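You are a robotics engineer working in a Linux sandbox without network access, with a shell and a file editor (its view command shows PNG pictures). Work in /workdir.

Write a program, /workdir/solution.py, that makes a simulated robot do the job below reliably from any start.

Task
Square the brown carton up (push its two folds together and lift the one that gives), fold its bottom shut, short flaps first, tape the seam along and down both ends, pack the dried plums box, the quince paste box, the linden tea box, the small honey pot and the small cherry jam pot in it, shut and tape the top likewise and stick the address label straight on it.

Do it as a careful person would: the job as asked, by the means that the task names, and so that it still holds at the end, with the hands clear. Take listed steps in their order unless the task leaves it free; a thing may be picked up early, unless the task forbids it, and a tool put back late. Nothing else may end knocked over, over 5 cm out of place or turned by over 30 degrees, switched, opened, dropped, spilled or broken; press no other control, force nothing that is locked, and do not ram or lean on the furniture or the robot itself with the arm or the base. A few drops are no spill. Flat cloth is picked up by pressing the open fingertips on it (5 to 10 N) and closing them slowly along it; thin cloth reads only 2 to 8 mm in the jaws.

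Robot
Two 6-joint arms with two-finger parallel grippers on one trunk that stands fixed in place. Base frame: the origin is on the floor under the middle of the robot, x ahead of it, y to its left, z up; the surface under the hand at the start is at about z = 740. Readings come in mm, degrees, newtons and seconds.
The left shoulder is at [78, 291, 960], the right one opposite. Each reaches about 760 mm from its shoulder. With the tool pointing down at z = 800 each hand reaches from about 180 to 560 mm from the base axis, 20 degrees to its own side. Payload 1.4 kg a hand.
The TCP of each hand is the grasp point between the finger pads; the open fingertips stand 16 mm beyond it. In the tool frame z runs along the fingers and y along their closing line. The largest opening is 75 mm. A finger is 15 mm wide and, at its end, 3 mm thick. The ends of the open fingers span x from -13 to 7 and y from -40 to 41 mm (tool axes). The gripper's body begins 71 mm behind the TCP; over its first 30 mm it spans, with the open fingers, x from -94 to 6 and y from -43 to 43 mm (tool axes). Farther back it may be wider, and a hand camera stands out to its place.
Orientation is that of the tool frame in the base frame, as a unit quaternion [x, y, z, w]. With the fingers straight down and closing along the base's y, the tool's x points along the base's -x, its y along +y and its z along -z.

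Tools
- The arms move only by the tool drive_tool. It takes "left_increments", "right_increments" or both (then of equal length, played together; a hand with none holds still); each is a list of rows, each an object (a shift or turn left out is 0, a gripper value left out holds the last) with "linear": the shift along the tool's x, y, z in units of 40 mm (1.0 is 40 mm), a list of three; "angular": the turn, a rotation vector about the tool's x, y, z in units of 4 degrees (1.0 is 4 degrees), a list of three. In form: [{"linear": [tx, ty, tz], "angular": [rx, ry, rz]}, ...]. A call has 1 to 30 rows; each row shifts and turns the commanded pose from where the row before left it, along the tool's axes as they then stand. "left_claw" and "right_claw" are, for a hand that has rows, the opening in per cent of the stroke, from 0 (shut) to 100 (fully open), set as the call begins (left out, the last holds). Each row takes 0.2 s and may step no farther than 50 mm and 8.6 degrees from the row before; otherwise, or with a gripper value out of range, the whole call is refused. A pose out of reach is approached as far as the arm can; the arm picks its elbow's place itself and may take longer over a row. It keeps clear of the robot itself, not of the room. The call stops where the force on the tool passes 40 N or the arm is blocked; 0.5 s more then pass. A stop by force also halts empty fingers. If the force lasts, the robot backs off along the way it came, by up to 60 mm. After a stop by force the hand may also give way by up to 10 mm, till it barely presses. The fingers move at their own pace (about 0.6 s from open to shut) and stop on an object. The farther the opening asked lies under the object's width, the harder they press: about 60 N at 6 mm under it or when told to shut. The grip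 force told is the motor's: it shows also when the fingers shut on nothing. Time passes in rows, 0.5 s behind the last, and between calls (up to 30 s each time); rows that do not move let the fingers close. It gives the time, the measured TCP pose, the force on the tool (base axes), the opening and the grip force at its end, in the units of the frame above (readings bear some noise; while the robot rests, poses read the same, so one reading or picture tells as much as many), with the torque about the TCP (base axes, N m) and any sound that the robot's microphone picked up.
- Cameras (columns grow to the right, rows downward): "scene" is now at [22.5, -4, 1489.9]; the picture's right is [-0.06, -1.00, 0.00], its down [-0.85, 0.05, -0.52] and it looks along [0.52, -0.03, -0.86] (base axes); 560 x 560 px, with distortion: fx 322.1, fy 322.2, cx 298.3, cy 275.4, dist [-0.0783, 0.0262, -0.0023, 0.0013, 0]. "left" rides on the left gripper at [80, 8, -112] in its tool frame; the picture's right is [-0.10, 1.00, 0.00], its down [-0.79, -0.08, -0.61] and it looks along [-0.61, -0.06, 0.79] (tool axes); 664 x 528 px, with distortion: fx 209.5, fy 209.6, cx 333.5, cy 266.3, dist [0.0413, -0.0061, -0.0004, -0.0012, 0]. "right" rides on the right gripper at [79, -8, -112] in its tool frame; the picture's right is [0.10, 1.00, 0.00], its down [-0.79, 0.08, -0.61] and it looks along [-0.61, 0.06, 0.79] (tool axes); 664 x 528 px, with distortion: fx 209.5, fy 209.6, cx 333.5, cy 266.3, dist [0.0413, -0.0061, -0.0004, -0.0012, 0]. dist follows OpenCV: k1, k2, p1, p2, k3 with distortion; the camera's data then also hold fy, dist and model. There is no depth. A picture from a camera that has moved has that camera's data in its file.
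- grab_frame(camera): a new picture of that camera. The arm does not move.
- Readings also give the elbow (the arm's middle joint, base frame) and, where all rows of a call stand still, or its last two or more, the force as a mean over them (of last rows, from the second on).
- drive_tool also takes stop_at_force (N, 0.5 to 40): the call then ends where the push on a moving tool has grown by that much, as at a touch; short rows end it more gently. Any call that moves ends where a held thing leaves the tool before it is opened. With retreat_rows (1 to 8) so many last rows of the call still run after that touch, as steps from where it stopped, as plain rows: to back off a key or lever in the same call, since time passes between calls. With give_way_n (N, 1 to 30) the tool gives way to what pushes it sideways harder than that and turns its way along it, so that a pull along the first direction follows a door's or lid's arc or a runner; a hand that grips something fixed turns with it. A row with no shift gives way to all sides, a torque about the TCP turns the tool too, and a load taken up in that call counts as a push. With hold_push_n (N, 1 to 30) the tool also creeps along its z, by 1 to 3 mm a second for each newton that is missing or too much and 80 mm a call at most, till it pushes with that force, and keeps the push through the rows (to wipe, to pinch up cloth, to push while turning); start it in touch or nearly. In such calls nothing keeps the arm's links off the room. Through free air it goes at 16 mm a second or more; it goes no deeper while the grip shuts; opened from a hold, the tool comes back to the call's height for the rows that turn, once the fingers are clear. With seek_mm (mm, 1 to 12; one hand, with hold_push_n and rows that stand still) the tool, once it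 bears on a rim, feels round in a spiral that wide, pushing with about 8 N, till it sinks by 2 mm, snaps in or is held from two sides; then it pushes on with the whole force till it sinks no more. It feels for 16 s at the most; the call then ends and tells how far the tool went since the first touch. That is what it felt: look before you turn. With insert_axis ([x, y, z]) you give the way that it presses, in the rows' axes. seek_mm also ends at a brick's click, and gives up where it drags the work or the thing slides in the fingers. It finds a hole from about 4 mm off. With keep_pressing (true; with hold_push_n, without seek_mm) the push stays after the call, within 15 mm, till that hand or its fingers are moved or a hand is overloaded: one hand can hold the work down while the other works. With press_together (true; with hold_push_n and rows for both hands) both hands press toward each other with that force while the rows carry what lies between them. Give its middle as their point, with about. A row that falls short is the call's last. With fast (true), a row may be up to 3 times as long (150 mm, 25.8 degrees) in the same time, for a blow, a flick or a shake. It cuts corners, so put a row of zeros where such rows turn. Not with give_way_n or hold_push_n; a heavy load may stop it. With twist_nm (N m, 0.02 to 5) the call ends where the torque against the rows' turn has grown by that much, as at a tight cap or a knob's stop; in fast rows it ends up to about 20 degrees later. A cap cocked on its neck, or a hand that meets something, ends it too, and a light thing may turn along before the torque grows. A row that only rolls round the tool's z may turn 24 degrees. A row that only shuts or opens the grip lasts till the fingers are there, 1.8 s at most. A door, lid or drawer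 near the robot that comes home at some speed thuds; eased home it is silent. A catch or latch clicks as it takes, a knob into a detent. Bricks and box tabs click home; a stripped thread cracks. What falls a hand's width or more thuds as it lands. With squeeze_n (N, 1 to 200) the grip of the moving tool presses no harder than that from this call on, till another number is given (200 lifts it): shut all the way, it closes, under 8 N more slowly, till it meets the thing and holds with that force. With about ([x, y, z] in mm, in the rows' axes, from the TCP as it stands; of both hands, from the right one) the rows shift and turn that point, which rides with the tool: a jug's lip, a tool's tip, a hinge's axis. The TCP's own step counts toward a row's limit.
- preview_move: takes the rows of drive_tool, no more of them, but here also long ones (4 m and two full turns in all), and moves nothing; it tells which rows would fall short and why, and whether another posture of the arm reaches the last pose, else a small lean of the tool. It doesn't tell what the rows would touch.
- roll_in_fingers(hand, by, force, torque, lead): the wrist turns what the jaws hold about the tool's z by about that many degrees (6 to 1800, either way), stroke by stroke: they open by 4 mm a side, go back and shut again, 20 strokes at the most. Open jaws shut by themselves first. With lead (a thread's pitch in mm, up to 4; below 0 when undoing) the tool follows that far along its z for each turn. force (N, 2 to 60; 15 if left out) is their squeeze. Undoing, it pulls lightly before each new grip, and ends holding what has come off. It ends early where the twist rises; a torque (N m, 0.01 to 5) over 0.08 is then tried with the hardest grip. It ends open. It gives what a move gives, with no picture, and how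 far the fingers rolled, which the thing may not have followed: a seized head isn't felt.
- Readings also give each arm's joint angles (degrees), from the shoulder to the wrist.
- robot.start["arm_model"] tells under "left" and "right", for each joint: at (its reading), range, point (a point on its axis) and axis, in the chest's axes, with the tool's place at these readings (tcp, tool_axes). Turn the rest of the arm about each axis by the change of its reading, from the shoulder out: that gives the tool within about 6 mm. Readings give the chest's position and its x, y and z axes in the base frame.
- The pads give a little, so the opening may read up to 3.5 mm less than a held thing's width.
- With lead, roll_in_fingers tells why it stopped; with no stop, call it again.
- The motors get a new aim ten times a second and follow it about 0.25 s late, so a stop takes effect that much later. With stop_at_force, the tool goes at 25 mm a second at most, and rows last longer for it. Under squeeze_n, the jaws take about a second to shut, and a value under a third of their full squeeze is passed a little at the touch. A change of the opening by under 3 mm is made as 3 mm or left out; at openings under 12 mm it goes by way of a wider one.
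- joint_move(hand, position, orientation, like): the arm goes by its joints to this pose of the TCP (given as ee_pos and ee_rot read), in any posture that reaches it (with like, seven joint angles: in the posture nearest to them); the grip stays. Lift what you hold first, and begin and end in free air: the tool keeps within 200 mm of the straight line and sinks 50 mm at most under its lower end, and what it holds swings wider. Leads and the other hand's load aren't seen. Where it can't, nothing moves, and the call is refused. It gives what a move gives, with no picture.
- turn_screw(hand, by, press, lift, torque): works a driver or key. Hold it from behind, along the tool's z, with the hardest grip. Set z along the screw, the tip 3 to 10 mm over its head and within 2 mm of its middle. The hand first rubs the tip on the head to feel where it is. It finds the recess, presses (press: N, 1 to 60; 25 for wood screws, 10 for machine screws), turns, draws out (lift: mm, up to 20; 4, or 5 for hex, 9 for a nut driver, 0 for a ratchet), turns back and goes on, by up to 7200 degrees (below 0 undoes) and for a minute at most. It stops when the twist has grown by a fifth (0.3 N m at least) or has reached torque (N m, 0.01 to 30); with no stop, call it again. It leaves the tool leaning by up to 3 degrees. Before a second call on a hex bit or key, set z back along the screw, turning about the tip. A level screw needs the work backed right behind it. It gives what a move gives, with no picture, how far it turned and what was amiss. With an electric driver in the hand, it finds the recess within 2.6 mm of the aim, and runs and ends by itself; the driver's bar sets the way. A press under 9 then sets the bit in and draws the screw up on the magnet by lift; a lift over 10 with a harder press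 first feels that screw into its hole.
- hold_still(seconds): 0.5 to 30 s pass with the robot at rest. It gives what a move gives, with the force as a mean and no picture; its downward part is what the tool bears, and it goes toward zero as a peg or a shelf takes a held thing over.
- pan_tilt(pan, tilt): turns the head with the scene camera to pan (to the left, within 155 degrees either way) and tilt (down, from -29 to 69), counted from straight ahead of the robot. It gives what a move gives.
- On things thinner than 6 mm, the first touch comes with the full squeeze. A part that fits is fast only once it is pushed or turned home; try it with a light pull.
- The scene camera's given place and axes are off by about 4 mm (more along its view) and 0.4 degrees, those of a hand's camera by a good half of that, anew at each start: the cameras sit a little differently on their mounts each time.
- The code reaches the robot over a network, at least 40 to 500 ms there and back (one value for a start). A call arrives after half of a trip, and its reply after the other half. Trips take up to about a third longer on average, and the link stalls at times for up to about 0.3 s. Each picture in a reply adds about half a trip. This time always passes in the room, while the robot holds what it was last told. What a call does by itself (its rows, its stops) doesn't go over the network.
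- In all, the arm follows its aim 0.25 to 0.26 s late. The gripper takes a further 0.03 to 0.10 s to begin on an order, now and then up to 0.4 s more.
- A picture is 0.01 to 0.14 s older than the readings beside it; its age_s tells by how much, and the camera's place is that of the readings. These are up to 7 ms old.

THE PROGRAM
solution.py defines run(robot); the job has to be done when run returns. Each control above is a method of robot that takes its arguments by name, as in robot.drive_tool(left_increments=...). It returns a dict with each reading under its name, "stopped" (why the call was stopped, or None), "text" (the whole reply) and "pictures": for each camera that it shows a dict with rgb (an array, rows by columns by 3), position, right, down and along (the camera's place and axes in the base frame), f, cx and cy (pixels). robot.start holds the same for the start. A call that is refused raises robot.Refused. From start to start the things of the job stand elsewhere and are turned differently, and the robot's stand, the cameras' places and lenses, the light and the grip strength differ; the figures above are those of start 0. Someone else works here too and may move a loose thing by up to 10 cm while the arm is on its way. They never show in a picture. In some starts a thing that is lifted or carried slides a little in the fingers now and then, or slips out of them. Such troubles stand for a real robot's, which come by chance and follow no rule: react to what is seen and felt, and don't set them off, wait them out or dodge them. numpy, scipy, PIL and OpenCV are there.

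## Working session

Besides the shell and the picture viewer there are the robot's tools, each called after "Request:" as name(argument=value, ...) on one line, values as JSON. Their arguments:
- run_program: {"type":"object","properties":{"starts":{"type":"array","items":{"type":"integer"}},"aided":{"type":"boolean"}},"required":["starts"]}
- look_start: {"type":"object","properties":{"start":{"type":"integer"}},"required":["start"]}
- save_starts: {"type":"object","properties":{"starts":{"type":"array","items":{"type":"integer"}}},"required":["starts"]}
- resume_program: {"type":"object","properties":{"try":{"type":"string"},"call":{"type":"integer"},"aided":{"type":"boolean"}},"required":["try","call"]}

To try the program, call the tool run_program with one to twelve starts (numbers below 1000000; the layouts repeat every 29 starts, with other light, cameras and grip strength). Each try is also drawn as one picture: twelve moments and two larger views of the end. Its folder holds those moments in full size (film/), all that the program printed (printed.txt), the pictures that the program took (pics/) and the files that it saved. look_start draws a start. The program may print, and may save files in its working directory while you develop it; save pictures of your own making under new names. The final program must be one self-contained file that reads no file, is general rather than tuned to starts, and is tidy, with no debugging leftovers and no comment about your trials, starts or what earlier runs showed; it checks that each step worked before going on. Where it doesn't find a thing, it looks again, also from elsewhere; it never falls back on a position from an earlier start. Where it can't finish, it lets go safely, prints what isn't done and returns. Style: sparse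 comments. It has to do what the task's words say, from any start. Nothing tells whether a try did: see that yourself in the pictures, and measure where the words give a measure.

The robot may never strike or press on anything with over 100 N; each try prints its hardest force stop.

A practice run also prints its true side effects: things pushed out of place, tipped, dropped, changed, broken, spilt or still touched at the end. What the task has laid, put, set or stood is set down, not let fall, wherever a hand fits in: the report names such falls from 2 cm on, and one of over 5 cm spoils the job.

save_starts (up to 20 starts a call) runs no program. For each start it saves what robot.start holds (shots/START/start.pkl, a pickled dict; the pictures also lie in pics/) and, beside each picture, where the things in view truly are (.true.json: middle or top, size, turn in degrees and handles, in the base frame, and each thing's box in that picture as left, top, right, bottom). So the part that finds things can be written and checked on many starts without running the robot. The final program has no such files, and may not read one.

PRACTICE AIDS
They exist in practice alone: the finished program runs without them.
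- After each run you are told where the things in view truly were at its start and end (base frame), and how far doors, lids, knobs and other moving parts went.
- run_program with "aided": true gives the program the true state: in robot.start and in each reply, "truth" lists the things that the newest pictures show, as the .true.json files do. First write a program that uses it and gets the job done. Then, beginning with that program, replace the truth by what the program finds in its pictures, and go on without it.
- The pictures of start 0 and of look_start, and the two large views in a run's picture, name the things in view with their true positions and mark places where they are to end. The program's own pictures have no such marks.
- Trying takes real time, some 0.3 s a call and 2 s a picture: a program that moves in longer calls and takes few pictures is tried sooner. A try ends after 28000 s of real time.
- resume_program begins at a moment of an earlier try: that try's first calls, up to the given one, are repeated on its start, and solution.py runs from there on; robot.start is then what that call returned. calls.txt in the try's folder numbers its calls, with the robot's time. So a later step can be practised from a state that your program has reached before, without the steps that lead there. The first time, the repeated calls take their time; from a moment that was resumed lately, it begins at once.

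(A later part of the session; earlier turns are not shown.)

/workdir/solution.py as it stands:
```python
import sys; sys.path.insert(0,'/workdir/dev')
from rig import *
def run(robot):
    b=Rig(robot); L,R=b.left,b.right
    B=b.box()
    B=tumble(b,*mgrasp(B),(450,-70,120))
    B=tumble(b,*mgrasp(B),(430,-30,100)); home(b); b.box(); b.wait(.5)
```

```bash
cd /workdir && cat src/a_core.py src/b_motion.py
```

```text
import itertools

import cv2
import numpy as np
from scipy import ndimage
from scipy.spatial.transform import Rotation, Slerp

TABLE = 740.0
X, Y, Z = np.eye(3)
SIDES = ('left', 'right')
SIGN = {'left': 1, 'right': -1}
JOINTS = [0, 1, 3, 4, 5, 6]
STIFFNESS = np.array([80., 80, 80, 10, 10, 10])          # N m per radian
UPPER_ARM, FOREARM, HAND_LINK, ELBOW_KINK = 264., 252.2, 74., 13.76
WRIST = np.array([-44., 0, -166.3])                      # where the last two joint axes meet, in the tool frame
DEADBAND = np.array([.22, .9, .72, .7, .8, .58])         # degrees that friction holds a joint back
MOST_BIAS = np.array([2., 2.5, 2.5, 7, 7, 6])
LINK_BALLS = 17


class Trouble(Exception):
    pass


# ---------------------------------------------------------------- geometry

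def unit(v):
    return np.asarray(v, float) / np.linalg.norm(v)


def turn(axis, degrees):
    x, y, z = unit(axis)
    c, s = np.cos(np.radians(degrees)), np.sin(np.radians(degrees))
    k = 1 - c
    return np.array([[c + x * x * k, x * y * k - z * s, x * z * k + y * s],
                     [x * y * k + z * s, c + y * y * k, y * z * k - x * s],
                     [x * z * k - y * s, y * z * k + x * s, c + z * z * k]])


def frame(place=(0, 0, 0), axes=np.eye(3)):
    pose = np.eye(4)
    pose[:3, :3], pose[:3, 3] = axes, place
    return pose


def apply(pose, points):
    return np.asarray(points, float) @ pose[:3, :3].T + pose[:3, 3]


def inverse(pose):
    return frame(-pose[:3, :3].T @ pose[:3, 3], pose[:3, :3].T)


def swing(point, axis, degrees):
    axes = turn(axis, degrees)
    return frame(point - axes @ np.asarray(point, float), axes)


def nudge(pose, step):
    """The pose shifted by step[:3] mm and turned in place by step[3:] degrees, in base axes."""
    return frame(pose[:3, 3] + step[:3], cv2.Rodrigues(np.radians(step[3:]))[0] @ pose[:3, :3])


def gap(a, b):
    """The step that nudges pose a to pose b."""
    spin = Rotation.from_matrix(b[:3, :3] @ a[:3, :3].T).as_rotvec(degrees=True)
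    return np.r_[b[:3, 3] - a[:3, 3], spin]


def pointing(along, closing):
    """Tool axes with the fingers along one direction, closing along another."""
    z = unit(along)
    y = unit(closing - z * (z @ closing))
    return np.c_[np.cross(y, z), y, z]


def line(a, b, mm=10., degrees=None):
    step = gap(a, b)
    count = max(1, np.linalg.norm(step[:3]) / mm, np.linalg.norm(step[3:]) / (degrees or min(7, mm / 3)))
    return [nudge(a, step * t) for t in np.linspace(0, 1, int(np.ceil(count)) + 1)[1:]]


def route(poses, mm=10., degrees=None):
    return [p for a, b in zip(poses, poses[1:]) for p in line(a, b, mm, degrees)]


def wrap(degrees, period=360.):
    return (degrees + period / 2) % period - period / 2


def heading(v):
    return np.degrees(np.arctan2(v[1], v[0]))


def level(degrees):
    return np.array([np.cos(np.radians(degrees)), np.sin(np.radians(degrees)), 0])


DOWN = pointing(-Z, Y)


# ---------------------------------------------------------------- arms

class Arm:
    """One arm. Poses and joint angles are true ones unless they are called read or sent."""

    def __init__(self, start, side):
        model = start['arm_model'][side]
        chest = frame(start['chest position'], Rotation.from_matrix(np.array(start['chest axes']).T).as_matrix())
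        self.side = side
        self.zero = np.array(model['at'])[JOINTS]
        self.limits = np.array(model['range'])[JOINTS] + [2, -2]
        self.limits[2, 0] = 22
        self.points = apply(chest, np.array(model['point'])[JOINTS])
        self.axes = np.array([unit(chest[:3, :3] @ a) for a in np.array(model['axis'])[JOINTS]])
        self.tool = chest @ frame(model['tcp'], Rotation.from_matrix(np.array(model['tool_axes']).T).as_matrix())
        self.offset, self.busy = np.zeros(6), False
        self.weight, self.middle, self.load = 0., np.zeros(3), np.zeros((0, 4))      # what is held, in the tool frame
        self.read(start)
        self.lens = inverse(self.read_pose) @ camera_pose(start['pictures'][side])
        self.reset()

    def read(self, reply):
        self.read_pose = frame(reply[self.side + '_ee_pos'], Rotation.from_quat(reply[self.side + '_ee_rot']).as_matrix())
        self.read_q = np.array(reply[self.side + '_joint angles'])[JOINTS]
        self.width = reply[self.side + '_gripper_width']

    def reset(self):
        self.sent, self.sent_q = self.read_pose, self.read_q
        self.aim, self.rub, self.lead, self.bias = self.q, np.zeros(6), np.zeros(6), np.zeros(6)
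        self.anchored = False

    @property
    def q(self):
        return self.read_q + self.offset

    @property
    def pose(self):
        return self.forward(self.q) @ inverse(self.forward(self.read_q)) @ self.read_pose

    @property
    def goal(self):
        return self.forward(self.aim)

    def links(self, q):
        """Tool pose, joint places and joint axes for one or many sets of joint angles."""
        angles = np.radians(np.asarray(q) - self.zero)
        pose = np.broadcast_to(np.eye(4), (*angles.shape[:-1], 4, 4)).copy()
        axes, place, points, directions = pose[..., :3, :3], pose[..., :3, 3], [], []
        for point, axis, angle in zip(self.points, self.axes, np.moveaxis(angles, -1, 0)):
            points.append(axes @ point + place)
            directions.append(axes @ axis)
            cross, angle = np.cross(np.eye(3), axis), angle[..., None, None]
            axes[:] = axes @ (np.eye(3) + np.sin(angle) * cross + (1 - np.cos(angle)) * (cross @ cross))
            place[:] = points[-1] - axes @ point
        return pose @ self.tool, np.stack(points, -2), np.stack(directions, -2)

    def forward(self, q):
        return self.links(q)[0]

    def balls(self, q):
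        """The room that hand, load and arm take, for each row of joint angles."""
        poses, points, _ = self.links(np.reshape(q, (-1, 6)))
        hand = np.vstack([hand_balls(self.width), self.load])
        centres = hand[:, :3] @ poses[:, :3, :3].transpose(0, 2, 1) + poses[:, None, :3, 3]
        wrist = poses[:, :3, 3] + poses[:, :3, :3] @ WRIST
        bones = [points[:, 1] - Z * 40, points[:, 2], points[:, 3], wrist]
        links = [np.linspace(a, b, n, axis=1) for a, b, n in zip(bones, bones[1:], (7, 7, 3))]
        centres = np.concatenate([*links, centres], 1)
        radii = np.r_[np.full(LINK_BALLS, 42.), hand[:, 3]]
        return np.concatenate([centres, np.broadcast_to(radii[:, None], (len(poses), len(radii), 1))], -1)

    def jacobian(self, q, point=(0, 0, 0)):
        pose, points, directions = self.links(q)
        point = apply(pose, point)
        return pose, np.vstack([np.cross(directions, point - points).T, directions.T])

    def joints(self, poses):
        """Joint angles for many poses, and how many degrees each pose is from the nearest limit."""
        poses = np.asarray(poses)
        axes = poses[..., :3, :3]
        wrist = poses[..., :3, 3] + axes @ WRIST - self.points[0] * [1, 1, 0]
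        pan = np.arctan2(wrist[..., 1], wrist[..., 0])
        out = np.stack([np.cos(pan), np.sin(pan), 0 * pan], -1)
        side = np.cross(Z, out)
        along = axes[..., 2]
        dip = np.arctan2(-along[..., 2], (along * out).sum(-1))
        reach = np.hypot(wrist[..., 0], wrist[..., 1]) - 20 - HAND_LINK * np.cos(dip)
        rise = wrist[..., 2] - self.points[1, 2] + HAND_LINK * np.sin(dip)
        span = np.hypot(reach, rise)
        bend = np.arccos(np.clip((span ** 2 - UPPER_ARM ** 2 - FOREARM ** 2) / (2 * UPPER_ARM * FOREARM), -1, 1))
        shoulder = np.arctan2(reach, rise) - np.arctan2(FOREARM * np.sin(bend), UPPER_ARM + FOREARM * np.cos(bend))
        below = -out * np.sin(dip)[..., None] - Z * np.cos(dip)[..., None]
        roll = np.arctan2(-(below * axes[..., 1]).sum(-1), (below * axes[..., 0]).sum(-1))
        sway = np.arcsin(np.clip((along * side).sum(-1), -1, 1))
        mirror = -SIGN[self.side]
        q = np.degrees(np.stack([pan * mirror, shoulder, bend, dip - shoulder - bend, -sway * mirror, roll * mirror], -1))
        q = wrap(q + [0, 0, ELBOW_KINK, 90 - ELBOW_KINK, 90, 0])
        read = q - self.offset
        return q, np.minimum(read - self.limits[:, 0], self.limits[:, 1] - read).min(-1)

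    def solve(self, poses):
        """Joint angles for a pose or a path, or None where any of it is out of reach."""
        q, room = self.joints(poses)
        return q if room.min() >= 0 else None

    def give(self, q, force, point=(0, 0, 0)):
        """How far the command has to lead the joints to exert a force (and a torque, in N mm) at a point of the tool."""
        return np.degrees(self.jacobian(q, point)[1][:len(force)].T @ force / 1000 / STIFFNESS)

    def correct(self, point=None, normal=None, gain=.7):
        """Adds the joints' error to the command, except for what a surface that the point bears on accounts for."""
        error = self.aim - self.q
        if normal is not None:
            lever = normal @ self.jacobian(self.q, point)[1][:3]
            error = error - lever / STIFFNESS * (lever @ error) / (lever @ (lever / STIFFNESS))
        self.bias = np.clip(self.bias + gain * error, -MOST_BIAS, MOST_BIAS)

    def rows(self, path, leads):
        """Rows for a joint path; the command runs ahead of each joint by its friction."""
        rows = []
        for q, lead in zip(path, leads):
            self.rub = np.clip(self.rub + (q - self.aim) / .15, -1, 1)
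            self.aim, self.lead = q, lead
            if self.weight:
                lead = lead + self.give(q, Z * self.weight, self.middle)
            low, high = (self.limits + [-1.5, 1.5]).T
            self.sent_q = np.clip(q - self.offset + lead + self.bias + self.rub * (DEADBAND + .15 * np.abs(lead)), low, high)
            steps = []
            for pose in line(self.sent, self.forward(self.sent_q), 48, 8.4):
                step = gap(self.sent, pose).reshape(2, 3) @ self.sent[:3, :3]
                steps.append({'linear': (step[0] / 40).tolist(), 'angular': (step[1] / 4).tolist()})
                self.sent = pose
            rows.append(steps)
        return rows


def camera_pose(picture):
    axes = np.c_[picture['right'], picture['down'], picture['along']]
    return frame(picture['position'], Rotation.from_matrix(axes).as_matrix())


# ---------------------------------------------------------------- room taken by the arms

def chain(a, b, radius, count):
    return np.c_[np.linspace(a, b, count), np.broadcast_to(radius, count)]


def hand_balls(width):
    """The hand as balls (x, y, z, radius) in the tool frame."""
    parts = [chain([-44, 0, -105], [-44, 0, -185], 32, 4), chain([-50, 0, -180], [-85, 0, -180], 33, 2),
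             chain([0, 0, -125], [70, 0, -122], 10, 5), chain([83, 0, -118], [83, 0, -118], 24, 1)]
    for y in (-30, -10, 10, 30):
        parts.append(chain([-7, y, -78], [-81, y, -78], 15, 5))
    for z, back, thick in ((13, -9, 3), (4, -14, 6), (-7, -23, 9), (-20, -35, 12), (-36, -57, 17), (-54, -94, 23)):
        r = thick / 2
        for side in (-1, 1):
            y = side * (width / 2 + r)
            parts.append(chain([6 - r, y, z], [back + r, y, z], r, 3 + (z < -30) + (z < -50)))
    return np.vstack(parts)


def box_distance(balls, pose, half):
    reach = np.abs((balls[..., :3] - pose[:3, 3]) @ pose[:3, :3]) - half
    return np.linalg.norm(np.maximum(reach, 0), axis=-1) + np.minimum(reach.max(-1), 0) - balls[..., 3]


def ball_distance(a, b):
    between = np.linalg.norm(a[..., :, None, :3] - b[..., None, :, :3], axis=-1) - a[..., :, None, 3] - b[..., None, :, 3]
    return between.min((-1, -2))


def block(pose, size):
    return pose, np.asarray(size, float) / 2


BODY = [block(frame([31, 0, 872]), [208, 830, 40]), block(frame([-37, 0, 1200]), [90, 90, 700])]
from a_core import *


# ---------------------------------------------------------------- moving

class Mover:
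    """Both arms, and the blocks that free moves keep clear of."""

    def __init__(self, robot):
        self.robot, self.reply = robot, robot.start
        self.arms = {side: Arm(robot.start, side) for side in SIDES}
        self.left, self.right = self.arms['left'], self.arms['right']
        self.blocks = {'table': [block(frame([650, 0, TABLE - 50]), [800, 2000, 100])]}
        self.dice = np.random.default_rng(0)

    def take(self, reply):
        self.reply = reply
        for arm in self.arms.values():
            arm.read(reply)
        return reply

    def other(self, arm):
        return self.right if arm is self.left else self.left

    def self_room(self, balls):
        hand = balls[:, LINK_BALLS:]
        body = np.min([box_distance(hand, *b).min(-1) for b in BODY], 0)
        return np.minimum(body - 30, ball_distance(hand, balls[:, :5]) - 15)

    def room(self, arm, q, margin=20, ignore=(), alone=False):
        """For each row of joint angles, the clearance in mm beyond the margins."""
        balls = arm.balls(q)
        room = [self.self_room(balls)]
        if not alone:
            other = self.other(arm)
            room.append(ball_distance(balls, other.balls(other.aim)) - 35)
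        for name, blocks in self.blocks.items():
            if name not in ignore:
                room += [box_distance(balls, *b).min(-1) - margin for b in blocks]
        return np.min(room, 0)

    def drive(self, paths, leads=None, rest=2, **options):
        """Plays joint paths, one for each arm that moves; False if a force stopped them."""
        count = max(map(len, paths.values())) + rest
        saved = {arm: dict(vars(arm)) for arm in paths}
        steps = {}
        for arm, path in paths.items():
            lead = (leads or {}).get(arm, [arm.lead])
            steps[arm] = arm.rows(padded(path, count), padded(lead, count))
        rows = {arm: [] for arm in paths}
        for i in range(count):
            longest = max(len(s[i]) for s in steps.values())
            for arm in paths:
                rows[arm] += steps[arm][i] + [{}] * (longest - len(steps[arm][i]))
        count = len(rows[arm])
        for i, part in enumerate(np.array_split(np.arange(count), -(-count // 30))):
            call = {arm.side + '_increments': [rows[arm][k] for k in part] for arm in paths}
            verdict = self.robot.preview_move(**call)['text']
            if 'fall short' in verdict:
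                for arm in paths:
                    vars(arm).update(saved[arm])
                    if i:
                        arm.read(self.reply)
                        arm.reset()
                        self.anchor(arm)
                raise Trouble(verdict)
            reply = self.take(self.robot.drive_tool(**call, **options))
            if reply['stopped']:
                for arm in self.arms.values():
                    arm.reset()
                return False
        return True

    def anchor(self, arm):
        """Makes the robot's commanded pose known again; for a hand in free air."""
        arm.sent = arm.forward(arm.sent_q)
        spin = Rotation.from_matrix(arm.sent[:3, :3]).as_quat()
        self.take(self.robot.joint_move(hand=arm.side, position=arm.sent[:3, 3].tolist(), orientation=spin.tolist()))
        arm.anchored = True

    def push(self, *moves, **options):
        """Each move is (arm, poses) or (arm, poses, forces that the tool is to exert along them)."""
        paths, leads = {}, {}
        for arm, poses, *forces in moves:
            paths[arm] = arm.solve(poses)
            if paths[arm] is None:
                raise Trouble('the %s hand cannot reach along its path' % arm.side)
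            forces = np.asarray(forces[0] if forces else np.zeros(3), float)
            forces = np.broadcast_to(forces, (len(poses), forces.shape[-1]))
            leads[arm] = [arm.give(q, force) for q, force in zip(paths[arm], forces)]
        return self.drive(paths, leads, **options)

    def follow(self, arm, poses, forces=np.zeros(3), point=None, normals=None, step=3):
        """Like push, but a few rows at a time, correcting as it goes."""
        forces = np.broadcast_to(forces, (len(poses), np.shape(forces)[-1]))
        for i in range(0, len(poses), step):
            last = min(i + step, len(poses)) - 1
            if not self.push((arm, poses[i:i + step], forces[i:i + step]), rest=0):
                return False
            arm.correct(point, None if normals is None else normals[last])
        return True

    def slide(self, arm, *poses, mm=12, **options):
        return self.push((arm, route([arm.goal, *poses], mm)), **options)

    def travel(self, arm, pose, margin=20, ignore=(), pace=6):
        """A free move around the known blocks."""
        goal = arm.solve(pose) if np.ndim(pose) == 2 else np.array(pose, float)
        if goal is None:
            raise Trouble('the %s hand cannot reach a pose' % arm.side)
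        ends = np.minimum(self.room(arm, [arm.aim, goal], margin, ignore), 0)

        def free(a, b):
            path = joint_line(a, b, 2.5)
            near = np.linalg.norm(arm.forward(path)[:, None, :3, 3] - arm.forward([arm.aim, goal])[:, :3, 3], axis=-1)
            return (self.room(arm, path, margin, ignore) >= np.minimum(ends - 2 + near / 5, 0).min(-1)).all()

        for stops in self.detours(arm, goal, free):
            arm.bias = np.zeros(6)
            path = np.vstack([joint_line(a, b, pace) for a, b in zip(stops, stops[1:])])
            if not self.drive({arm: path}, {arm: [np.zeros(6)]}):
                raise Trouble('the %s hand met something on its way' % arm.side)
            if not arm.anchored:
                self.anchor(arm)
            return
        raise Trouble('no free way for the %s hand' % arm.side)

    def detours(self, arm, goal, free):
        start = arm.aim
        if free(start, goal):
            yield [start, goal]
        spread = self.dice.normal(size=(500, 6)) * [14, 18, 20, 22, 15, 20] * self.dice.uniform(.3, 2, (500, 1))
        vias = start + (goal - start) * self.dice.uniform(size=(500, 1)) + spread + [0, -10, -8, 0, 0, 0]
        vias = np.clip(vias, *(arm.limits + arm.offset[:, None] + [3, -3]).T)
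        vias = vias[self.room(arm, vias) > 0]
        cost = sum(np.linalg.norm((vias - end) * [1.5, 1.5, 1, .7, .5, .3], axis=1) for end in (start, goal))
        outs, ins = [], []
        for via in vias[np.argsort(cost)]:
            leaves, arrives = free(start, via), free(via, goal)
            if leaves and arrives:
                yield [start, via, goal]
            outs += [via] * int(leaves)
            ins += [via] * int(arrives)
        for a, b in itertools.product(outs[:20], ins[:20]):
            if free(a, b):
                yield [start, a, b, goal]

    def grip(self, arm, mm, **options):
        self.take(self.robot.drive_tool(**{arm.side + '_increments': [{}], arm.side + '_claw': mm / .75}, **options))
        return arm.width

    def settle(self, arm, mm=1.5, times=4):
        """Takes out what friction and sag have left of the error, in free air."""
        for _ in range(times):
            error = arm.aim - arm.q
            if np.linalg.norm(gap(arm.pose, arm.goal) * [1, 1, 1, 1.5, 1.5, 1.5]) < mm:
                return
            off = np.abs(error) > .12
            turned = off & (arm.rub * error < 0)
            arm.bias = arm.bias + error * (off & ~turned) * .9
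            arm.rub = np.where(off, np.sign(error), arm.rub)
            self.drive({arm: [arm.aim]}, rest=1)


def padded(rows, count):
    return list(rows) + [rows[-1]] * (count - len(rows))


def joint_line(a, b, degrees):
    return np.linspace(a, b, int(np.abs((b - a) * [1.3, 1.3, 1, .8, .8, .6]).max() / degrees) + 2)[1:]
```

```bash
cd /workdir && cat src/c_stroke.py dev/rig.py
```

```text
from b_motion import *


# ---------------------------------------------------------------- choosing how to hold the tool

TIP = np.array([-1., 0, 15])


def attitudes():
    leans = [(0, 0)] + [(lean, way) for lean in range(12, 85, 12) for way in np.arange(0, 360, 360 / round(lean / 2.6))]
    return np.array([turn(level(way), lean) @ DOWN @ turn(Z, roll) for lean, way in leans for roll in range(0, 360, 15)])


ATTITUDES = attitudes()


def place_tool(axes, points, point=TIP):
    poses = np.tile(np.eye(4), (len(axes), 1, 1))
    poses[:, :3, :3], poses[:, :3, 3] = axes, points - axes @ point
    return poses


def stroke_room(mover, arm, poses, blocks, point=TIP, ignore=('carton',)):
    """How good each pose is for touching something at a point of the tool: clearance in mm, capped."""
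    q, reach = arm.joints(poses)
    score = np.full(len(poses), -99.)
    good = np.flatnonzero(reach > 2)
    if len(good):
        balls = arm.balls(q[good])
        away = np.linalg.norm(balls[0, :, :3] - apply(poses[good[0]], point), axis=1)
        excused = np.clip(16 - away / 5, 0, None) + 99 * (away < 10)
        near = np.min([(box_distance(balls, *b) + excused).min(-1) for b in blocks], 0)
        far = mover.room(arm, q[good], 0, ignore, alone=not mover.other(arm).busy)
        score[good] = np.minimum.reduce([near, far + 10, reach[good] * 1.5, np.full(len(good), 22)])
    return q, score


def plan_stroke(mover, arm, keys, point=TIP, ignore=('carton',)):
    """Tool axes for each key (a place for the point, and the blocks about it), turning as little as it can."""
    layers, total = [], None
    for place, blocks in keys:
        q, score = stroke_room(mover, arm, place_tool(ATTITUDES, place, point), blocks, point, ignore)
        best = np.argsort(-score + np.abs(q - [0, 30, 90, 20, 90, 0]) @ [0, .01, .01, .02, .03, .01])[:500]
        best = best[score[best] > -99]
        if not len(best):
            raise Trouble('the %s hand cannot reach a place' % arm.side)
        q, cost = q[best], (22 - score[best]) ** 2 / 10
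        back = None
        if layers:
            change = np.linalg.norm((q[:, None] - layers[-1][1]) * [1, 1, 1, 1, 1, .6], axis=-1)
            steps = total + (change / 15) ** 2
            back, cost = steps.argmin(1), cost + steps.min(1)
        layers.append((best, q, back, score[best]))
        total = cost
    pick, axes, scores = total.argmin(), [], []
    for best, _, back, score in layers[::-1]:
        axes.insert(0, ATTITUDES[best[pick]])
        scores.insert(0, score[pick])
        pick = None if back is None else back[pick]
    return np.array(axes), np.array(scores)


def blend(axes, marks, values):
    return Slerp(marks, Rotation.from_matrix(axes))(np.clip(values, marks[0], marks[-1])).as_matrix()


# ---------------------------------------------------------------- the standing carton

HALF = np.array([111.7, 76.5, 50.5])      # to the middle of the card; x runs along the seam
FLAP, CARD = 75.5, 3.5
SHORT_FLAPS, LONG_FLAPS = ((1, 0), (-1, 0)), ((0, 1), (0, -1))


def flap_frame(box, flap, angle, end=1):
    """At the hinge: x along it, y out of the flap's outer face, z toward its free edge."""
    out = np.array([*flap, 0.])
    hinge = out * HALF + Z * end * (HALF[2] - CARD * abs(flap[0]))
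    c, s = np.cos(np.radians(angle)), np.sin(np.radians(angle))
    y, z = out * c + Z * end * s, Z * end * c - out * s
    return box @ frame(hinge, np.c_[np.cross(y, z), y, z])


def panels(box, angles):
    """The walls and the upper flaps as blocks."""
    blocks = []
    for flap in SHORT_FLAPS + LONG_FLAPS:
        width = 2 * HALF[abs(flap[0])]
        blocks.append(block(flap_frame(box, flap, 0) @ frame([0, 0, -88]), [width + CARD, CARD, 176]))
        blocks.append(block(flap_frame(box, flap, angles[flap]) @ frame([0, 0, FLAP / 2]), [width - 9, CARD, FLAP]))
    return blocks


def screen(point, normal, thick=16):
    """An upright partition that keeps two hands apart."""
    return block(frame(point + Z * 200, turn(Z, heading(normal))), [thick, 420, 600])


def best_hold(mover, arms, holds, stages, ignore=('carton',), point=np.zeros(3), excuse=30, penalty=0.):
    """The arm and the tool pose, relative to a moving thing, that leave the most room over all its stages.

    A stage is (pose of the thing, mm that the tool stands back, blocks about it). Parts of the hand within excuse of the point may touch."""
    best = (-np.inf, None, None)
    for arm in arms:
        q, reach = arm.joints(np.array([pose @ holds @ frame(-Z * back) for pose, back, _ in stages]))
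        score = np.minimum(reach.min(0) * 1.5, 22) - 99 * (np.abs(np.diff(q, axis=0)).max((0, 2), initial=0) > 90)
        good = np.flatnonzero(score > 3)
        if not len(good):
            continue
        away = np.linalg.norm(hand_balls(arm.width)[:, :3] - point, axis=1) < excuse
        excused = np.r_[np.zeros(LINK_BALLS), away * 99., np.zeros(len(arm.load))]
        for row, (_, _, blocks) in zip(q[:, good], stages):
            balls = arm.balls(row)
            near = [(box_distance(balls, *b) + excused).min(-1) + 8 for b in blocks]
            score[good] = np.min([score[good], mover.room(arm, row, 0, ignore, alone=not mover.other(arm).busy) + 10, *near], 0)
        score = score - penalty - np.abs(q - [0, 30, 90, 20, 90, 0]).mean(0) @ [0, .005, .005, .01, .015, .005]
        pick = good[score[good].argmax()]
        best = max(best, (score[pick], arm, holds[pick]), key=lambda b: b[0])
    return best


def flap_holds(flap):
    """Pinches of a long flap's ends, in its frame."""
    return np.array([frame([along, 0, radius], turn(Y, slant * np.sign(along)) @ pointing(-Z, Y * flip))
                     for along in (-97, 97) for slant in range(40, 111, 10) for flip in (1, -1) for radius in (58, 46)])
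"""dev wrapper round Mover: logging, truth, resume state, dry runs"""
import sys,pickle,glob,traceback; sys.path[:0]=['/workdir/src','/workdir/dev']
from c_stroke import *
np.set_printoptions(precision=1,suppress=True,linewidth=190)
LOG=open('log.txt','w')
def log(*a): print(*a,file=LOG,flush=True)
CAL={'left':([0.07,-0.24,1.23,-1.04,1.12,5.24],[-1.8,-1.9,0,-0.05,-0.39,0.03]),'right':([-0.16,-0.6,1.43,-1.2,0.25,6.6],[2.3,-1.5,-4,0.06,0.09,0.09])}
def P(x,y,z,yaw=0,pitch=0,roll=0): return frame([x,y,z],turn(Z,yaw)@turn(Y,-pitch)@DOWN@turn(Z,roll))
def tip(T,t=(0,0,15)): return T@frame(-np.array(t,float))
class Rig(Mover):
    dry=None; states=[]; truth={}
    def __init__(s,robot):
        real=robot.start
        if 'arm_model' not in real or 'left' not in real.get('pictures',{}): robot.start=pickle.load(open('/workdir/shots/12/start.pkl','rb'))
        super().__init__(robot); robot.start=s.reply=real; s.mem={}; s.n=0; s.k=0
        for h,a in s.arms.items():
            a.offset=np.array(CAL[h][0]); a.lens=nudge(a.lens,np.array(CAL[h][1])); a.read(real); a.reset()
        rec=s.dry[0] if s.dry else None
        if real['time']>0 and not s.dry:
            for f in sorted(glob.glob('/workdir/runs/*/state.pkl'))[::-1]:
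                r=[r for r in pickle.load(open(f,'rb')) if abs(r[0]-real['time'])<.06 and np.allclose(r[1],list(real['left_ee_pos'])+list(real['right_ee_pos']),atol=.5)]
                if r: rec=r[-1]; log('resumed',f); break
            else: raise Trouble('no state')
        if rec:
            arms,s.mem=pickle.loads(rec[2])
            for h in SIDES: vars(s.arms[h]).update(vars(arms[h]))
        s.blocks=s.mem.setdefault('blocks',s.blocks)
        s.world(real.get('truth') or [])
    def world(s,truth):
        for t in truth:
            if 'size' in t and 'centre' in t and not t['name'].startswith(('brown','address')) and not(t['name']=='red tape gun' and s.mem.get('held')):
                if t['name']!='leaflet': s.blocks[t['name']]=[block(frame(t['centre'],turn(Z,t['yaw'])),t['size'])]
        s.blocks.setdefault('leaflet',[block(frame([790,-50,880]),[80,420,280])])
    def keep(s,r):
        if s.dry: return
        s.states.append((r['time'],list(r['left_ee_pos'])+list(r['right_ee_pos']),pickle.dumps((s.arms,s.mem)))); pickle.dump(s.states,open('state.pkl','wb'))
    def take(s,r):
        s.n+=1
        if s.dry:
            for a in s.arms.values(): a.read_q=a.aim-a.offset; a.read_pose=a.forward(a.read_q)
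            return r
        super().take(r); s.keep(r)
        extra=[l for l in r['text'].split('\n') if not l.startswith(('left_','right_','time','chest','head','left joints','right joints','stops so far')) and l]
        if extra and not(getattr(s,'mute',0) and all(e.startswith('heard') for e in extra)): log('   TEXT',*extra)
        if 'out of reach' in r['text']: raise Trouble('fell short')
        return r
    def drive(s,paths,leads=None,**k):
        n=max(map(len,paths.values())); B={}
        for a in s.arms.values():
            B[a]=a.balls(np.array(padded(paths.get(a,[a.aim]),n))-a.offset+np.array(padded((leads or {}).get(a,[a.lead]),n)))
        o=['%s self %.0f'%(a.side,d) for a in paths for d in[s.self_room(B[a]).min()] if d<0]
        d=ball_distance(*B.values()).min(); o+=['arms %.0f'%d]*int(d<30)
        for a in paths:
            b=a.balls(paths[a])
            o+=['%s %s %.0f'%(a.side,nm,d) for nm,bl in s.blocks.items() if nm not in('carton','table') for d in [min(box_distance(b,*x).min() for x in bl)] if d<3]
        if o: (print if s.dry else log)('WARN line',[f for f in traceback.extract_stack() if f.filename.endswith('solution.py')][-1].lineno,*o)
        ok=super().drive(paths,leads,**k)
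        if not ok: s.keep(s.reply)
        return ok
    def grip(s,a,mm,**k):
        if s.dry: a.width=mm
        w=super().grip(a,mm,**k); log(a.side,'grip',w); return w
    def force(s,a):
        lag=a.sent_q-a.read_q-a.rub*DEADBAND*.7; M=np.degrees(a.jacobian(a.q)[1][:3].T/1000/STIFFNESS[:,None])/DEADBAND[:,None]
        return np.linalg.lstsq(M,lag/DEADBAND,rcond=None)[0]
    def rep(s,*arms):
        for a in arms: log('  ',a.side,'at',a.pose[:3,3],'err',gap(a.goal,a.pose),'F',s.force(a),'w',a.width)
    def wait(s,t): s.take(s.robot.hold_still(seconds=t))
    def look(s,c):
        g=s.robot.grab_frame(camera=c); p=g['pictures'][c]
        T=camera_pose(p) if c=='scene' else s.arms[c].pose@s.arms[c].lens
        if not s.dry: pickle.dump((c,p,T,{h:(a.pose,a.width) for h,a in s.arms.items()},g.get('truth')),open('shot%02d.pkl'%s.k,'wb'))
        s.k+=1; s.truth={t['name']:t for t in g.get('truth') or []}
        if not s.dry: s.world(s.truth.values()); s.keep(g if 'left_ee_pos' in g else dict(s.reply,time=g.get('time',-1)))
        return p
    def box(s,cams=('scene',),guess=None):
        """true carton frame: origin mid box, x to right wall, y to front wall, z to top"""
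        if s.dry:
            if guess is not None: s.mem['B']=guess
            B=s.mem['B']; s.a=s.mem['a']
        else:
            T={}
            for c in cams: s.look(c); T.update(s.truth)
            a=next((t['now'] for n,t in T.items() if n.endswith(('left wall','right wall'))),None) or next((180-t['now'] for n,t in T.items() if n.endswith('back wall')),90)
            c,n=np.cos(np.radians(a)),np.sin(np.radians(a)); k=153.
            mid={'front':np.array([0,k/2]),'back':np.array([k*c,k/2-k*n]),'left':np.array([-111.5+k*c/2,k/2-k*n/2]),'right':np.array([111.5+k*c/2,k/2-k*n/2])}
            P_,Q=[],[]; fl=s.mem.setdefault('flaps',{})
            for nm,t in T.items():
                w=nm.split()
                if nm=='brown carton': P_.append([0,k/2,0]); Q.append(t['centre'])
                elif nm=='brown carton inside': P_.append([0,0,-44.5]); Q.append(t['top'])
                elif nm.endswith('wall'): P_.append([*mid[w[2]],0]); Q.append(t['centre'])
                elif nm.endswith('flap'): P_.append([*mid[w[2]],(51 if w[2] in('front','back') else 47)*(1 if w[3]=='top' else -1)]); Q.append(t['pivot']); fl[w[2][0]+w[3][0]]=t['now']
            P_,Q=np.array(P_),np.array(Q); R,res=Rotation.align_vectors(Q-Q.mean(0),P_-P_.mean(0)); R=R.as_matrix()
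            B=frame(Q.mean(0)-R@P_.mean(0),R)
            log('#%d t=%.0f BOX a=%.1f'%(s.k-1,s.reply['time'],a),B[:3,3],'x',(B[:3,0]*100).round(),'z',(B[:3,2]*100).round(),'res %.1f'%(res/len(Q)**.5),' '.join('%s%s=%.0f'%(n.split()[2][0],n.split()[3][0],t['now']) for n,t in sorted(T.items()) if 'flap' in n and abs(t['now'])>1.5))
            s.a=s.mem['a']=a; s.mem['B']=B
        fl=s.mem.get('flaps',{}); ext=[51+76*max(max(np.cos(np.radians(fl.get(w+e,0))),0) for w in 'fblr') for e in 'bt']
        s.blocks['carton']=[block(B@frame([0,0,(ext[1]-ext[0])/2]),[227,157,sum(ext)])]
        if not s.dry: s.keep(dict(s.reply))
        return B
def mframe(B):
    y=B[:3,0]*np.sign(B[1,0]); return frame(B[:3,3],turn(Z,heading(y)-90))
def uframe(B):
    """standing carton: x along the seam toward the left, z up"""
    x=B[:3,0]*np.sign(B[1,0]); return frame(B[:3,3],turn(Z,heading(x)))
def describe(R): z=R[:,2]; return '(lean %.0f to %.0f, x to %.0f)'%(np.degrees(np.arccos(-z[2])),heading(z),heading(R[:,0]))
def flap_plan(b,arm,U,flap,marks,angles,pair=None,radius=55,along=0,wall=None):
    keys=[]
    for m in marks:
        an={**angles,flap:m}
        if pair: an[pair]=m
        keys.append((apply(flap_frame(U,flap,m),[along,4+22*(m==0),radius+15*(m==0)]),panels(U,an)+([wall] if wall else [])))
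    axes,sc=plan_stroke(b,arm,keys)
    (print if b.dry else log)(arm.side,flap,sc,*[describe(R) for R in axes])
    def path(A,out=0,N=0):
        F=[flap_frame(U,flap,a) for a in A]
        return arm,place_tool(blend(axes,marks,A),np.array([apply(f,[along,4+out,radius]) for f in F])),np.array([-f[:3,1] for f in F])*np.reshape(N,(-1,1))
    return path
HOME={'left':P(300,230,1030,0,10),'right':P(300,-230,1030,0,10)}
def home(b,*arms):
    for a in arms or b.arms.values(): b.travel(a,HOME[a.side])
def pinch_fold(b,flap,U,U2,U3,an,N=8,tq=250,top=76):
    L=b.left; w=L.width; L.width=4; rest=.6*(top-7)+3
    st=[(flap_frame(U2,flap,m),0,panels(U2,{**an,flap:m})) for m in np.linspace(0,top,4)]
    st=[(flap_frame(U,flap,0),50,[]),(flap_frame(U,flap,0),0,[])]+st+[(flap_frame(U3,flap,rest),k,[]) for k in(0,50)]
    s,a,h=best_hold(b,[L],flap_holds(flap),st); L.width=w
    (print if b.dry else log)('%.0f'%s,h[:3,3],h[:3,2]*100,h[:3,0]*100)
    at=lambda m,U=U2:flap_frame(U,flap,m)@h
    b.grip(L,36); b.travel(L,at(0,U)@frame([0,0,-50]),margin=10); b.slide(L,at(0,U)); b.settle(L); b.grip(L,0)
    b.slide(L,frame([0,0,2])@at(0,U),frame([0,0,2])@at(0),at(0),mm=8); b.box(guess=U2)
    def W(m):
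        F=flap_frame(U2,flap,m); f=-Z*N; ax=np.cross(F[:3,1],F[:3,2])
        return np.r_[f,np.cross(F[:3,3]-at(m)[:3,3],f)+ax*tq]
    def fold(m0,m): A=np.linspace(m0,m,int(abs(m-m0)/3)+2)[1:]; b.push((L,[at(x) for x in A],[W(x) for x in A]))
    fold(0,40); b.box(); fold(40,top); b.box()
    b.push((L,[at(x) for x in np.linspace(top,rest,8)])); b.slide(L,at(rest,U3),mm=8); b.grip(L,36); b.slide(L,at(rest,U3)@frame([0,0,-50])); an[flap]=rest-3
    return uframe(b.box(guess=U3))
ROLLER=np.array([206,-33,0.])
GRIP=frame([12,0,-3],turn(Y,-35)@DOWN)
BACK=frame([25,0,-3],turn(Y,-20)@DOWN@turn(Z,180))
GUN=np.vstack([chain([-72,0,0],[40,0,0],17,5),*[[[100+28*np.cos(t),26+28*np.sin(t),0,30]] for t in np.arange(0,6.2,.9)],*[chain([150,-15,z],[200,-25,z],19,3) for z in(-12,12)]])
def pickgun(b,G,hold,a=None):
    a=a or b.right; T=G@hold; b.grip(a,60); b.travel(a,T@frame([0,0,-60])); b.slide(a,T,mm=8); b.settle(a); b.grip(a,0)
    b.blocks.pop('red tape gun',None); b.mem['held']=1; b.mem['hold']=hold
    a.weight=4.5; a.middle=apply(inverse(hold),[76,14,5]); a.load=np.c_[apply(inverse(hold),GUN[:,:3]),GUN[:,3]]
    b.slide(a,frame([0,0,20])@T,mm=4); b.slide(a,frame([0,0,120])@T)
def gunat(U,s,h,th):
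    """roller axis at s along the seam, h over the carton's middle; travels toward +x"""
    return U@frame([s,0,h],np.c_[-Z,-X,Y]@turn(Z,-th))@frame(-ROLLER)
def roof(U,along,h,lean=30,flip=1):
    return U@tip(frame([along,0,HALF[2]+2+h],turn(Y,lean)@pointing(-Z,Y*flip)),TIP)
def seam(d):
    """roller axis (s,h) and inward normal at distance d along the tape's way; d=0 at the first edge's start of rounding"""
    a,t,r=HALF[0]+1.8,HALF[2]+1.8,12; q=r*np.pi/2
    if d<0: ang,p=0,(-a,t+d)
    elif d<q: ang,p=d/r,(-a,t)
    elif d<q+2*a: ang,p=np.pi/2,(d-q-a,t)
    elif d<2*q+2*a: ang,p=(d-2*a)/r,(a,t)
    else: ang,p=np.pi,(a,t-(d-2*q-2*a))
    n=np.array([np.cos(ang),0,-np.sin(ang)]); return np.array([p[0],0,p[1]])-r*n,n
def roll(b,U,D,th,N,out=0,pull=0,**k):
    R=b.right; hold=b.mem['hold']; D,th,N,out=np.broadcast_arrays(np.atleast_1d(D),th,N,out); Ts,Ws=[],[]
    for d,t,f,o in zip(D,th,N,out):
        p,n=seam(d); p=p-o*n; T=gunat(U,p[0],p[2],t)@hold; F=U[:3,:3]@(n*f+np.cross(n,Y)*pull)
        Ts.append(T); Ws.append(np.r_[F,np.cross(apply(U,p)-T[:3,3],F)])
    return b.follow(R,Ts,np.array(Ws),apply(inverse(hold),ROLLER),[U[:3,:3]@seam(d)[1] if f>0 else None for d,f in zip(D,N)],**k)
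def gunlog(b,U):
    R=b.right; G=R.pose@inverse(b.mem['hold']); t=b.truth.get('red tape gun')
    log('   roller',apply(inverse(U),apply(G,ROLLER)),'true-est',U[:3,:3].T@(t['centre']-apply(G,[66.7,17.7,0])) if t else None,'F',-U[:3,:3].T@(b.reply['right_ft_force']+Z*R.weight),'bias',R.bias,[n for n in b.truth if 'tape' in n and 'gun' not in n])
def fine(b,U,D,th,N,out=0,step=1,**k):
    D,th,N,out=np.broadcast_arrays(np.atleast_1d(D),th,N,out); o=[]; b.mute=True
    for i in range(0,len(D),step):
        s=slice(i,i+step); ok=roll(b,U,D[s],th[s],N[s],out[s],step=step,**k)
        p=apply(inverse(U),apply(b.right.pose@inverse(b.mem['hold']),ROLLER))
        h=[l[7:] for l in b.reply['text'].split('\n') if l.startswith('heard')]
        o.append('%.0f/%.1f:(%.0f,%.1f)%s'%(D[s][-1],N[s][-1],p[0],p[2],'*'+h[0].upper() if h else ''))
        if not ok: o.append('STOP'); break
    b.mute=False; log(' '.join(o))
Q=12*np.pi/2; END=2*Q+2*(HALF[0]+1.8)
def corner(b,U,d0,d1,th0,th1,N=4,step=3):
    """release at d0, round the edge in the air, press again at d1"""
    fine(b,U,[d0]*2,th0,[1.5,0],[0,1.5],step=2)
    D=np.linspace(d0,d1,10)[1:]; fine(b,U,D,np.linspace(th0,th1,10)[1:],0,[3,4,4,4,4,4,4,3,2],step=3)
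    fine(b,U,[d1]*3,th1,[0,1.5,N],[.5,0,0],step=1)
def viewpose(b,a,cam,target,ups=(25,32,18)):
    d=unit(np.array(target,float)-cam); Ts=[]
    for up in ups:
        v=np.array([0,-np.sin(np.radians(up)),np.cos(np.radians(up))]); R0=Rotation.align_vectors([d],[v])[0].as_matrix()
        Ts+=[frame(cam,turn(d,r)@R0)@inverse(a.lens) for r in range(0,360,10)]
    q,r=a.joints(np.array(Ts)); sc=np.minimum(np.minimum(r*1.5,b.room(a,q)+5),25)
    (print if b.dry else log)('view %.0f'%sc.max()); return Ts[sc.argmax()]
def probe(b,arm,way,step=9,most=6):
    """moves along way until the hand stays behind; returns the pose there"""
    start=arm.goal; off=way@(arm.pose[:3,3]-start[:3,3]); at=0
    for _ in range(most):
        b.slide(arm,frame(way*(at+step))@start,mm=3)
        now=way@(arm.pose[:3,3]-start[:3,3])-off
        if now-at<step*.4: return arm.pose
        at=now
    raise Trouble('nothing felt')
def steady_pose(b,arm,U,others,points,lean=62):
    A=ATTITUDES[-ATTITUDES[:,2,2]>np.cos(np.radians(lean))]
    T=np.concatenate([place_tool(A,apply(U,p)) for p in points]); q,r=arm.joints(T); T,q,r=T[r>6],q[r>6],r[r>6]; bl=arm.balls(q)
    ok=(bl[:,LINK_BALLS:,2]-bl[:,LINK_BALLS:,3]).min(1)>T[0,2,3]-22
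    low=(bl[:,LINK_BALLS:,2]-bl[:,LINK_BALLS:,3]).min(1)-apply(U,points[0])[2]
    c=np.min([ball_distance(bl,o[None])-25 for o in others]+[b.self_room(bl)+10,r*1.5,np.full(len(r),35)],0)+8*-T[:,2,2]-99*(low<-5)
    k=c.argmax(); (print if b.dry else log)('steady %.0f'%c[k],apply(inverse(U),apply(T[k],TIP)),describe(T[k][:3,:3])); return T[k]
def tape(b,U,T1=5,T2=-50):
    L,R=b.left,b.right; hold=b.mem['hold']; x=U[:3,0]
    g=lambda d,th,out:gunat(U,*(seam(d)[0]-out*seam(d)[1])[[0,2]],th)@hold
    at=lambda T:apply(inverse(U),apply(T@inverse(hold),ROLLER))
    b.travel(R,g(Q+25,T1,16),margin=5); b.settle(R)
    dh=0 if b.dry else at(probe(b,R,-Z))[2]-seam(Q+25)[0][2]-.7
    U=U@frame([0,0,dh]); b.slide(R,g(Q+25,T1,16),g(Q/2,T1,20),g(-10,T1,16),g(-48,T1,16),mm=8); b.settle(R)
    ds=0 if b.dry else at(probe(b,R,x))[0]-seam(-48)[0][0]+.7
    U=U@frame([ds,0,0]); log('felt',ds,dh)
    fine(b,U,-48,T1,[1,2.5,4],step=3); fine(b,U,np.linspace(-45,-10,12),T1,4,step=3)
    corner(b,U,-10,Q+8,T1,T1)
    fine(b,U,np.arange(Q+13,125,5),T1,6,step=4); b.box()
    b.push((L,[L.goal]*4,np.outer([12,8,4,0],-Z))); b.slide(L,frame([0,0,40])@L.goal)
    b.travel(L,P(400,330,1080,20,20),ignore=['carton']); b.grip(L,0)
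    D=np.linspace(125,END-Q-11,24); fine(b,U,D,np.interp(D,[130,D[-1]],[T1,T2]),6,step=4); fine(b,U,D[-1],T2,[3,1],step=2); b.box()
    T=steady_pose(b,L,U,R.balls(R.solve([g(d,T2,0) for d in(D[-1],END,END+42)])),[[s,-52,52.5] for s in(-40,10,60)])
    b.travel(L,frame([0,0,25])@T,margin=5); b.settle(L); b.slide(L,T,mm=5); b.push((L,[T]*4,np.outer([3,6,9,12],-Z))); b.box()
    corner(b,U,D[-1],END+8,T2,T2)
    fine(b,U,np.linspace(END+11,END+42,10),T2,4,step=3); b.box()
    fine(b,U,END+42,np.arange(T2+3,-22,3),2,np.interp(np.arange(T2+3,-22,3),[-42,-22],[0,14]),step=2); b.box()
    fine(b,U,END+42,-35,0,np.arange(15,60,8),step=3)
    b.push((L,[T]*4,np.outer([9,6,3,0],-Z))); b.slide(L,frame([0,0,40])@T); b.travel(L,P(400,330,1080,20,20),ignore=['carton']); b.box()
def putgun(b,G):
    a=b.right; T=G@b.mem['hold']; b.travel(a,frame([0,0,70])@T); b.settle(a); b.slide(a,frame([0,0,8])@T,frame([0,0,-2])@T,mm=5)
    a.weight=0; b.push((a,[T]*3)); b.grip(a,60); a.load=np.zeros((0,4)); b.mem['held']=0; b.slide(a,T@frame([0,0,-70])); b.mem['G']=G
def gunframe(b,G):
    t=b.truth.get('red tape gun') if not b.dry else None
    return frame(t['centre'],turn(Z,t['yaw']))@frame([-66.7,-17.7,0]) if t else G
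def shut(b,U):
    L=b.left; b.grip(L,75); r=lambda h:roof(U,60,h,28,-1)
    b.travel(L,r(80),margin=8); b.settle(L)
    H=np.arange(75,-1,-5); b.push((L,[r(h) for h in H],np.outer(np.interp(H,[0,45,55],[16,6,0]),-Z))); L.busy=True
    return uframe(b.box())
def pivots(b,U,p,lifts):
    o=[]
    for a in (b.left,b.right):
        s=SIGN[a.side]; pt=apply(U,[s*113.5,*p]); slab=block(U@frame([0,0,30]),[227,300,300])
        axes,sc=plan_stroke(b,a,[(pt+Z*h,[slab]) for h in lifts]); (print if b.dry else log)(a.side,sc,describe(axes[0]),describe(axes[-1]))
        o.append((a,pt,axes[0],-s*U[:3,0]))
    def go(H,out,N,**k):
        H,out,N=np.broadcast_arrays(np.atleast_1d(H),out,N)
        return b.push(*[(a,place_tool(np.array([R]*len(H)),pt+np.outer(H,Z)-np.outer(out,n)),np.outer(N,n)) for a,pt,R,n in o],**k)
    for a,pt,R,n in o: b.grip(a,0); b.travel(a,place_tool(R[None],pt-n*25)[0],margin=5); b.settle(a)
    return go
def tumble(b,M0,outline,goal,N=8,w=74):
    """M0: at the grasp centre, x to the left end, z up. outline: (y,z) corners. goal=(x,y,heading)"""
    L,R=b.left,b.right; h0=heading(M0[:3,0]); base=M0[2,3]+min(z for y,z in outline)
    def at(t,lift=0):
        Rx=turn(X,90*t); low=min((Rx@[0,y,z])[2] for y,z in outline)
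        return frame([*(M0[:2,3]+t*(np.array(goal[:2])-M0[:2,3])),base-low+lift],turn(Z,h0+t*(goal[2]-h0))@Rx)
    slab=lambda M:[block(M,[227,300,300])]
    holds=np.array([frame([113.5,0,0],turn(X,ph)@turn(Y,90-cone)@DOWN@turn(Z,fl))@frame([-(6 if (fl==0)==1 else -8),0,-14.5]) for ph in range(-120,31,10) for cone in(25,32,40,48,56) for fl in(0,180)])
    w0=L.width; L.width=w
    st=[(at(0),25,[])]+[(at(t,8),0,slab(at(t,8))) for t in(0,.25,.5,.75,1)]+[(at(1),25,[])]
    s,_,H=best_hold(b,[L],holds,st,point=np.array([0,0,15.]),excuse=48); L.width=w0
    pr=lambda M,o=0:apply(M,[-113.5-o,0,0]); marks=[0,.5,1]
    axes,sc=plan_stroke(b,R,[(pr(at(t)),slab(at(t))) for t in marks])
    (print if b.dry else log)('left %.0f'%s,describe((at(0)@H)[:3,:3]),describe((at(1)@H)[:3,:3]),'right',sc,describe(axes[0]),describe(axes[-1]))
    TL=lambda t,l,o:at(t,l)@frame([o,0,0])@H
    TR=lambda t,l,o:place_tool(blend(axes,marks,[t]),pr(at(t,l),o))[0]
    def go(t,l,o,n,**k):
        A=np.array(np.broadcast_arrays(np.atleast_1d(t),l,o,n)).T; F=np.array([at(a[0])[:3,0]*a[3] for a in A])
        return b.push((L,[TL(*a[:3]) for a in A],-F),(R,[TR(*a[:3]) for a in A],F),**k)
    b.grip(L,w); b.grip(R,0)
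    for a,T in((L,TL),(R,TR)): b.travel(a,T(0,0,22),margin=5); b.settle(a)
    go(0,0,np.linspace(18,0,5),0); go(0,0,0,np.linspace(0,N,5)[1:]); b.box(); b.rep(L,R)
    ts=np.linspace(0,1,21)[1:]; go(ts[:10],np.interp(ts[:10],[0,.15],[0,6]),0,N); b.box(); b.rep(L,R)
    go(ts[10:],np.interp(ts[10:],[.85,1],[6,-2]),0,N); b.box(); b.rep(L,R)
    go(1,0,0,np.linspace(N,0,5)[1:]); go(1,0,np.linspace(4,25,5),0)
    if b.dry: b.mem['B']=at(1)@inverse(M0)@b.mem['B']
    return b.box()
def mgrasp(B,closed=True):
    x=B[:3,0]*np.sign(B[1,0]); M=frame(apply(B,[0,0,10*closed]),turn(Z,heading(x)))
    return M,[apply(inverse(M),apply(B,[0,y,z]))[1:] for y in(-78,78) for z in(126,-52 if closed else -126)]
```

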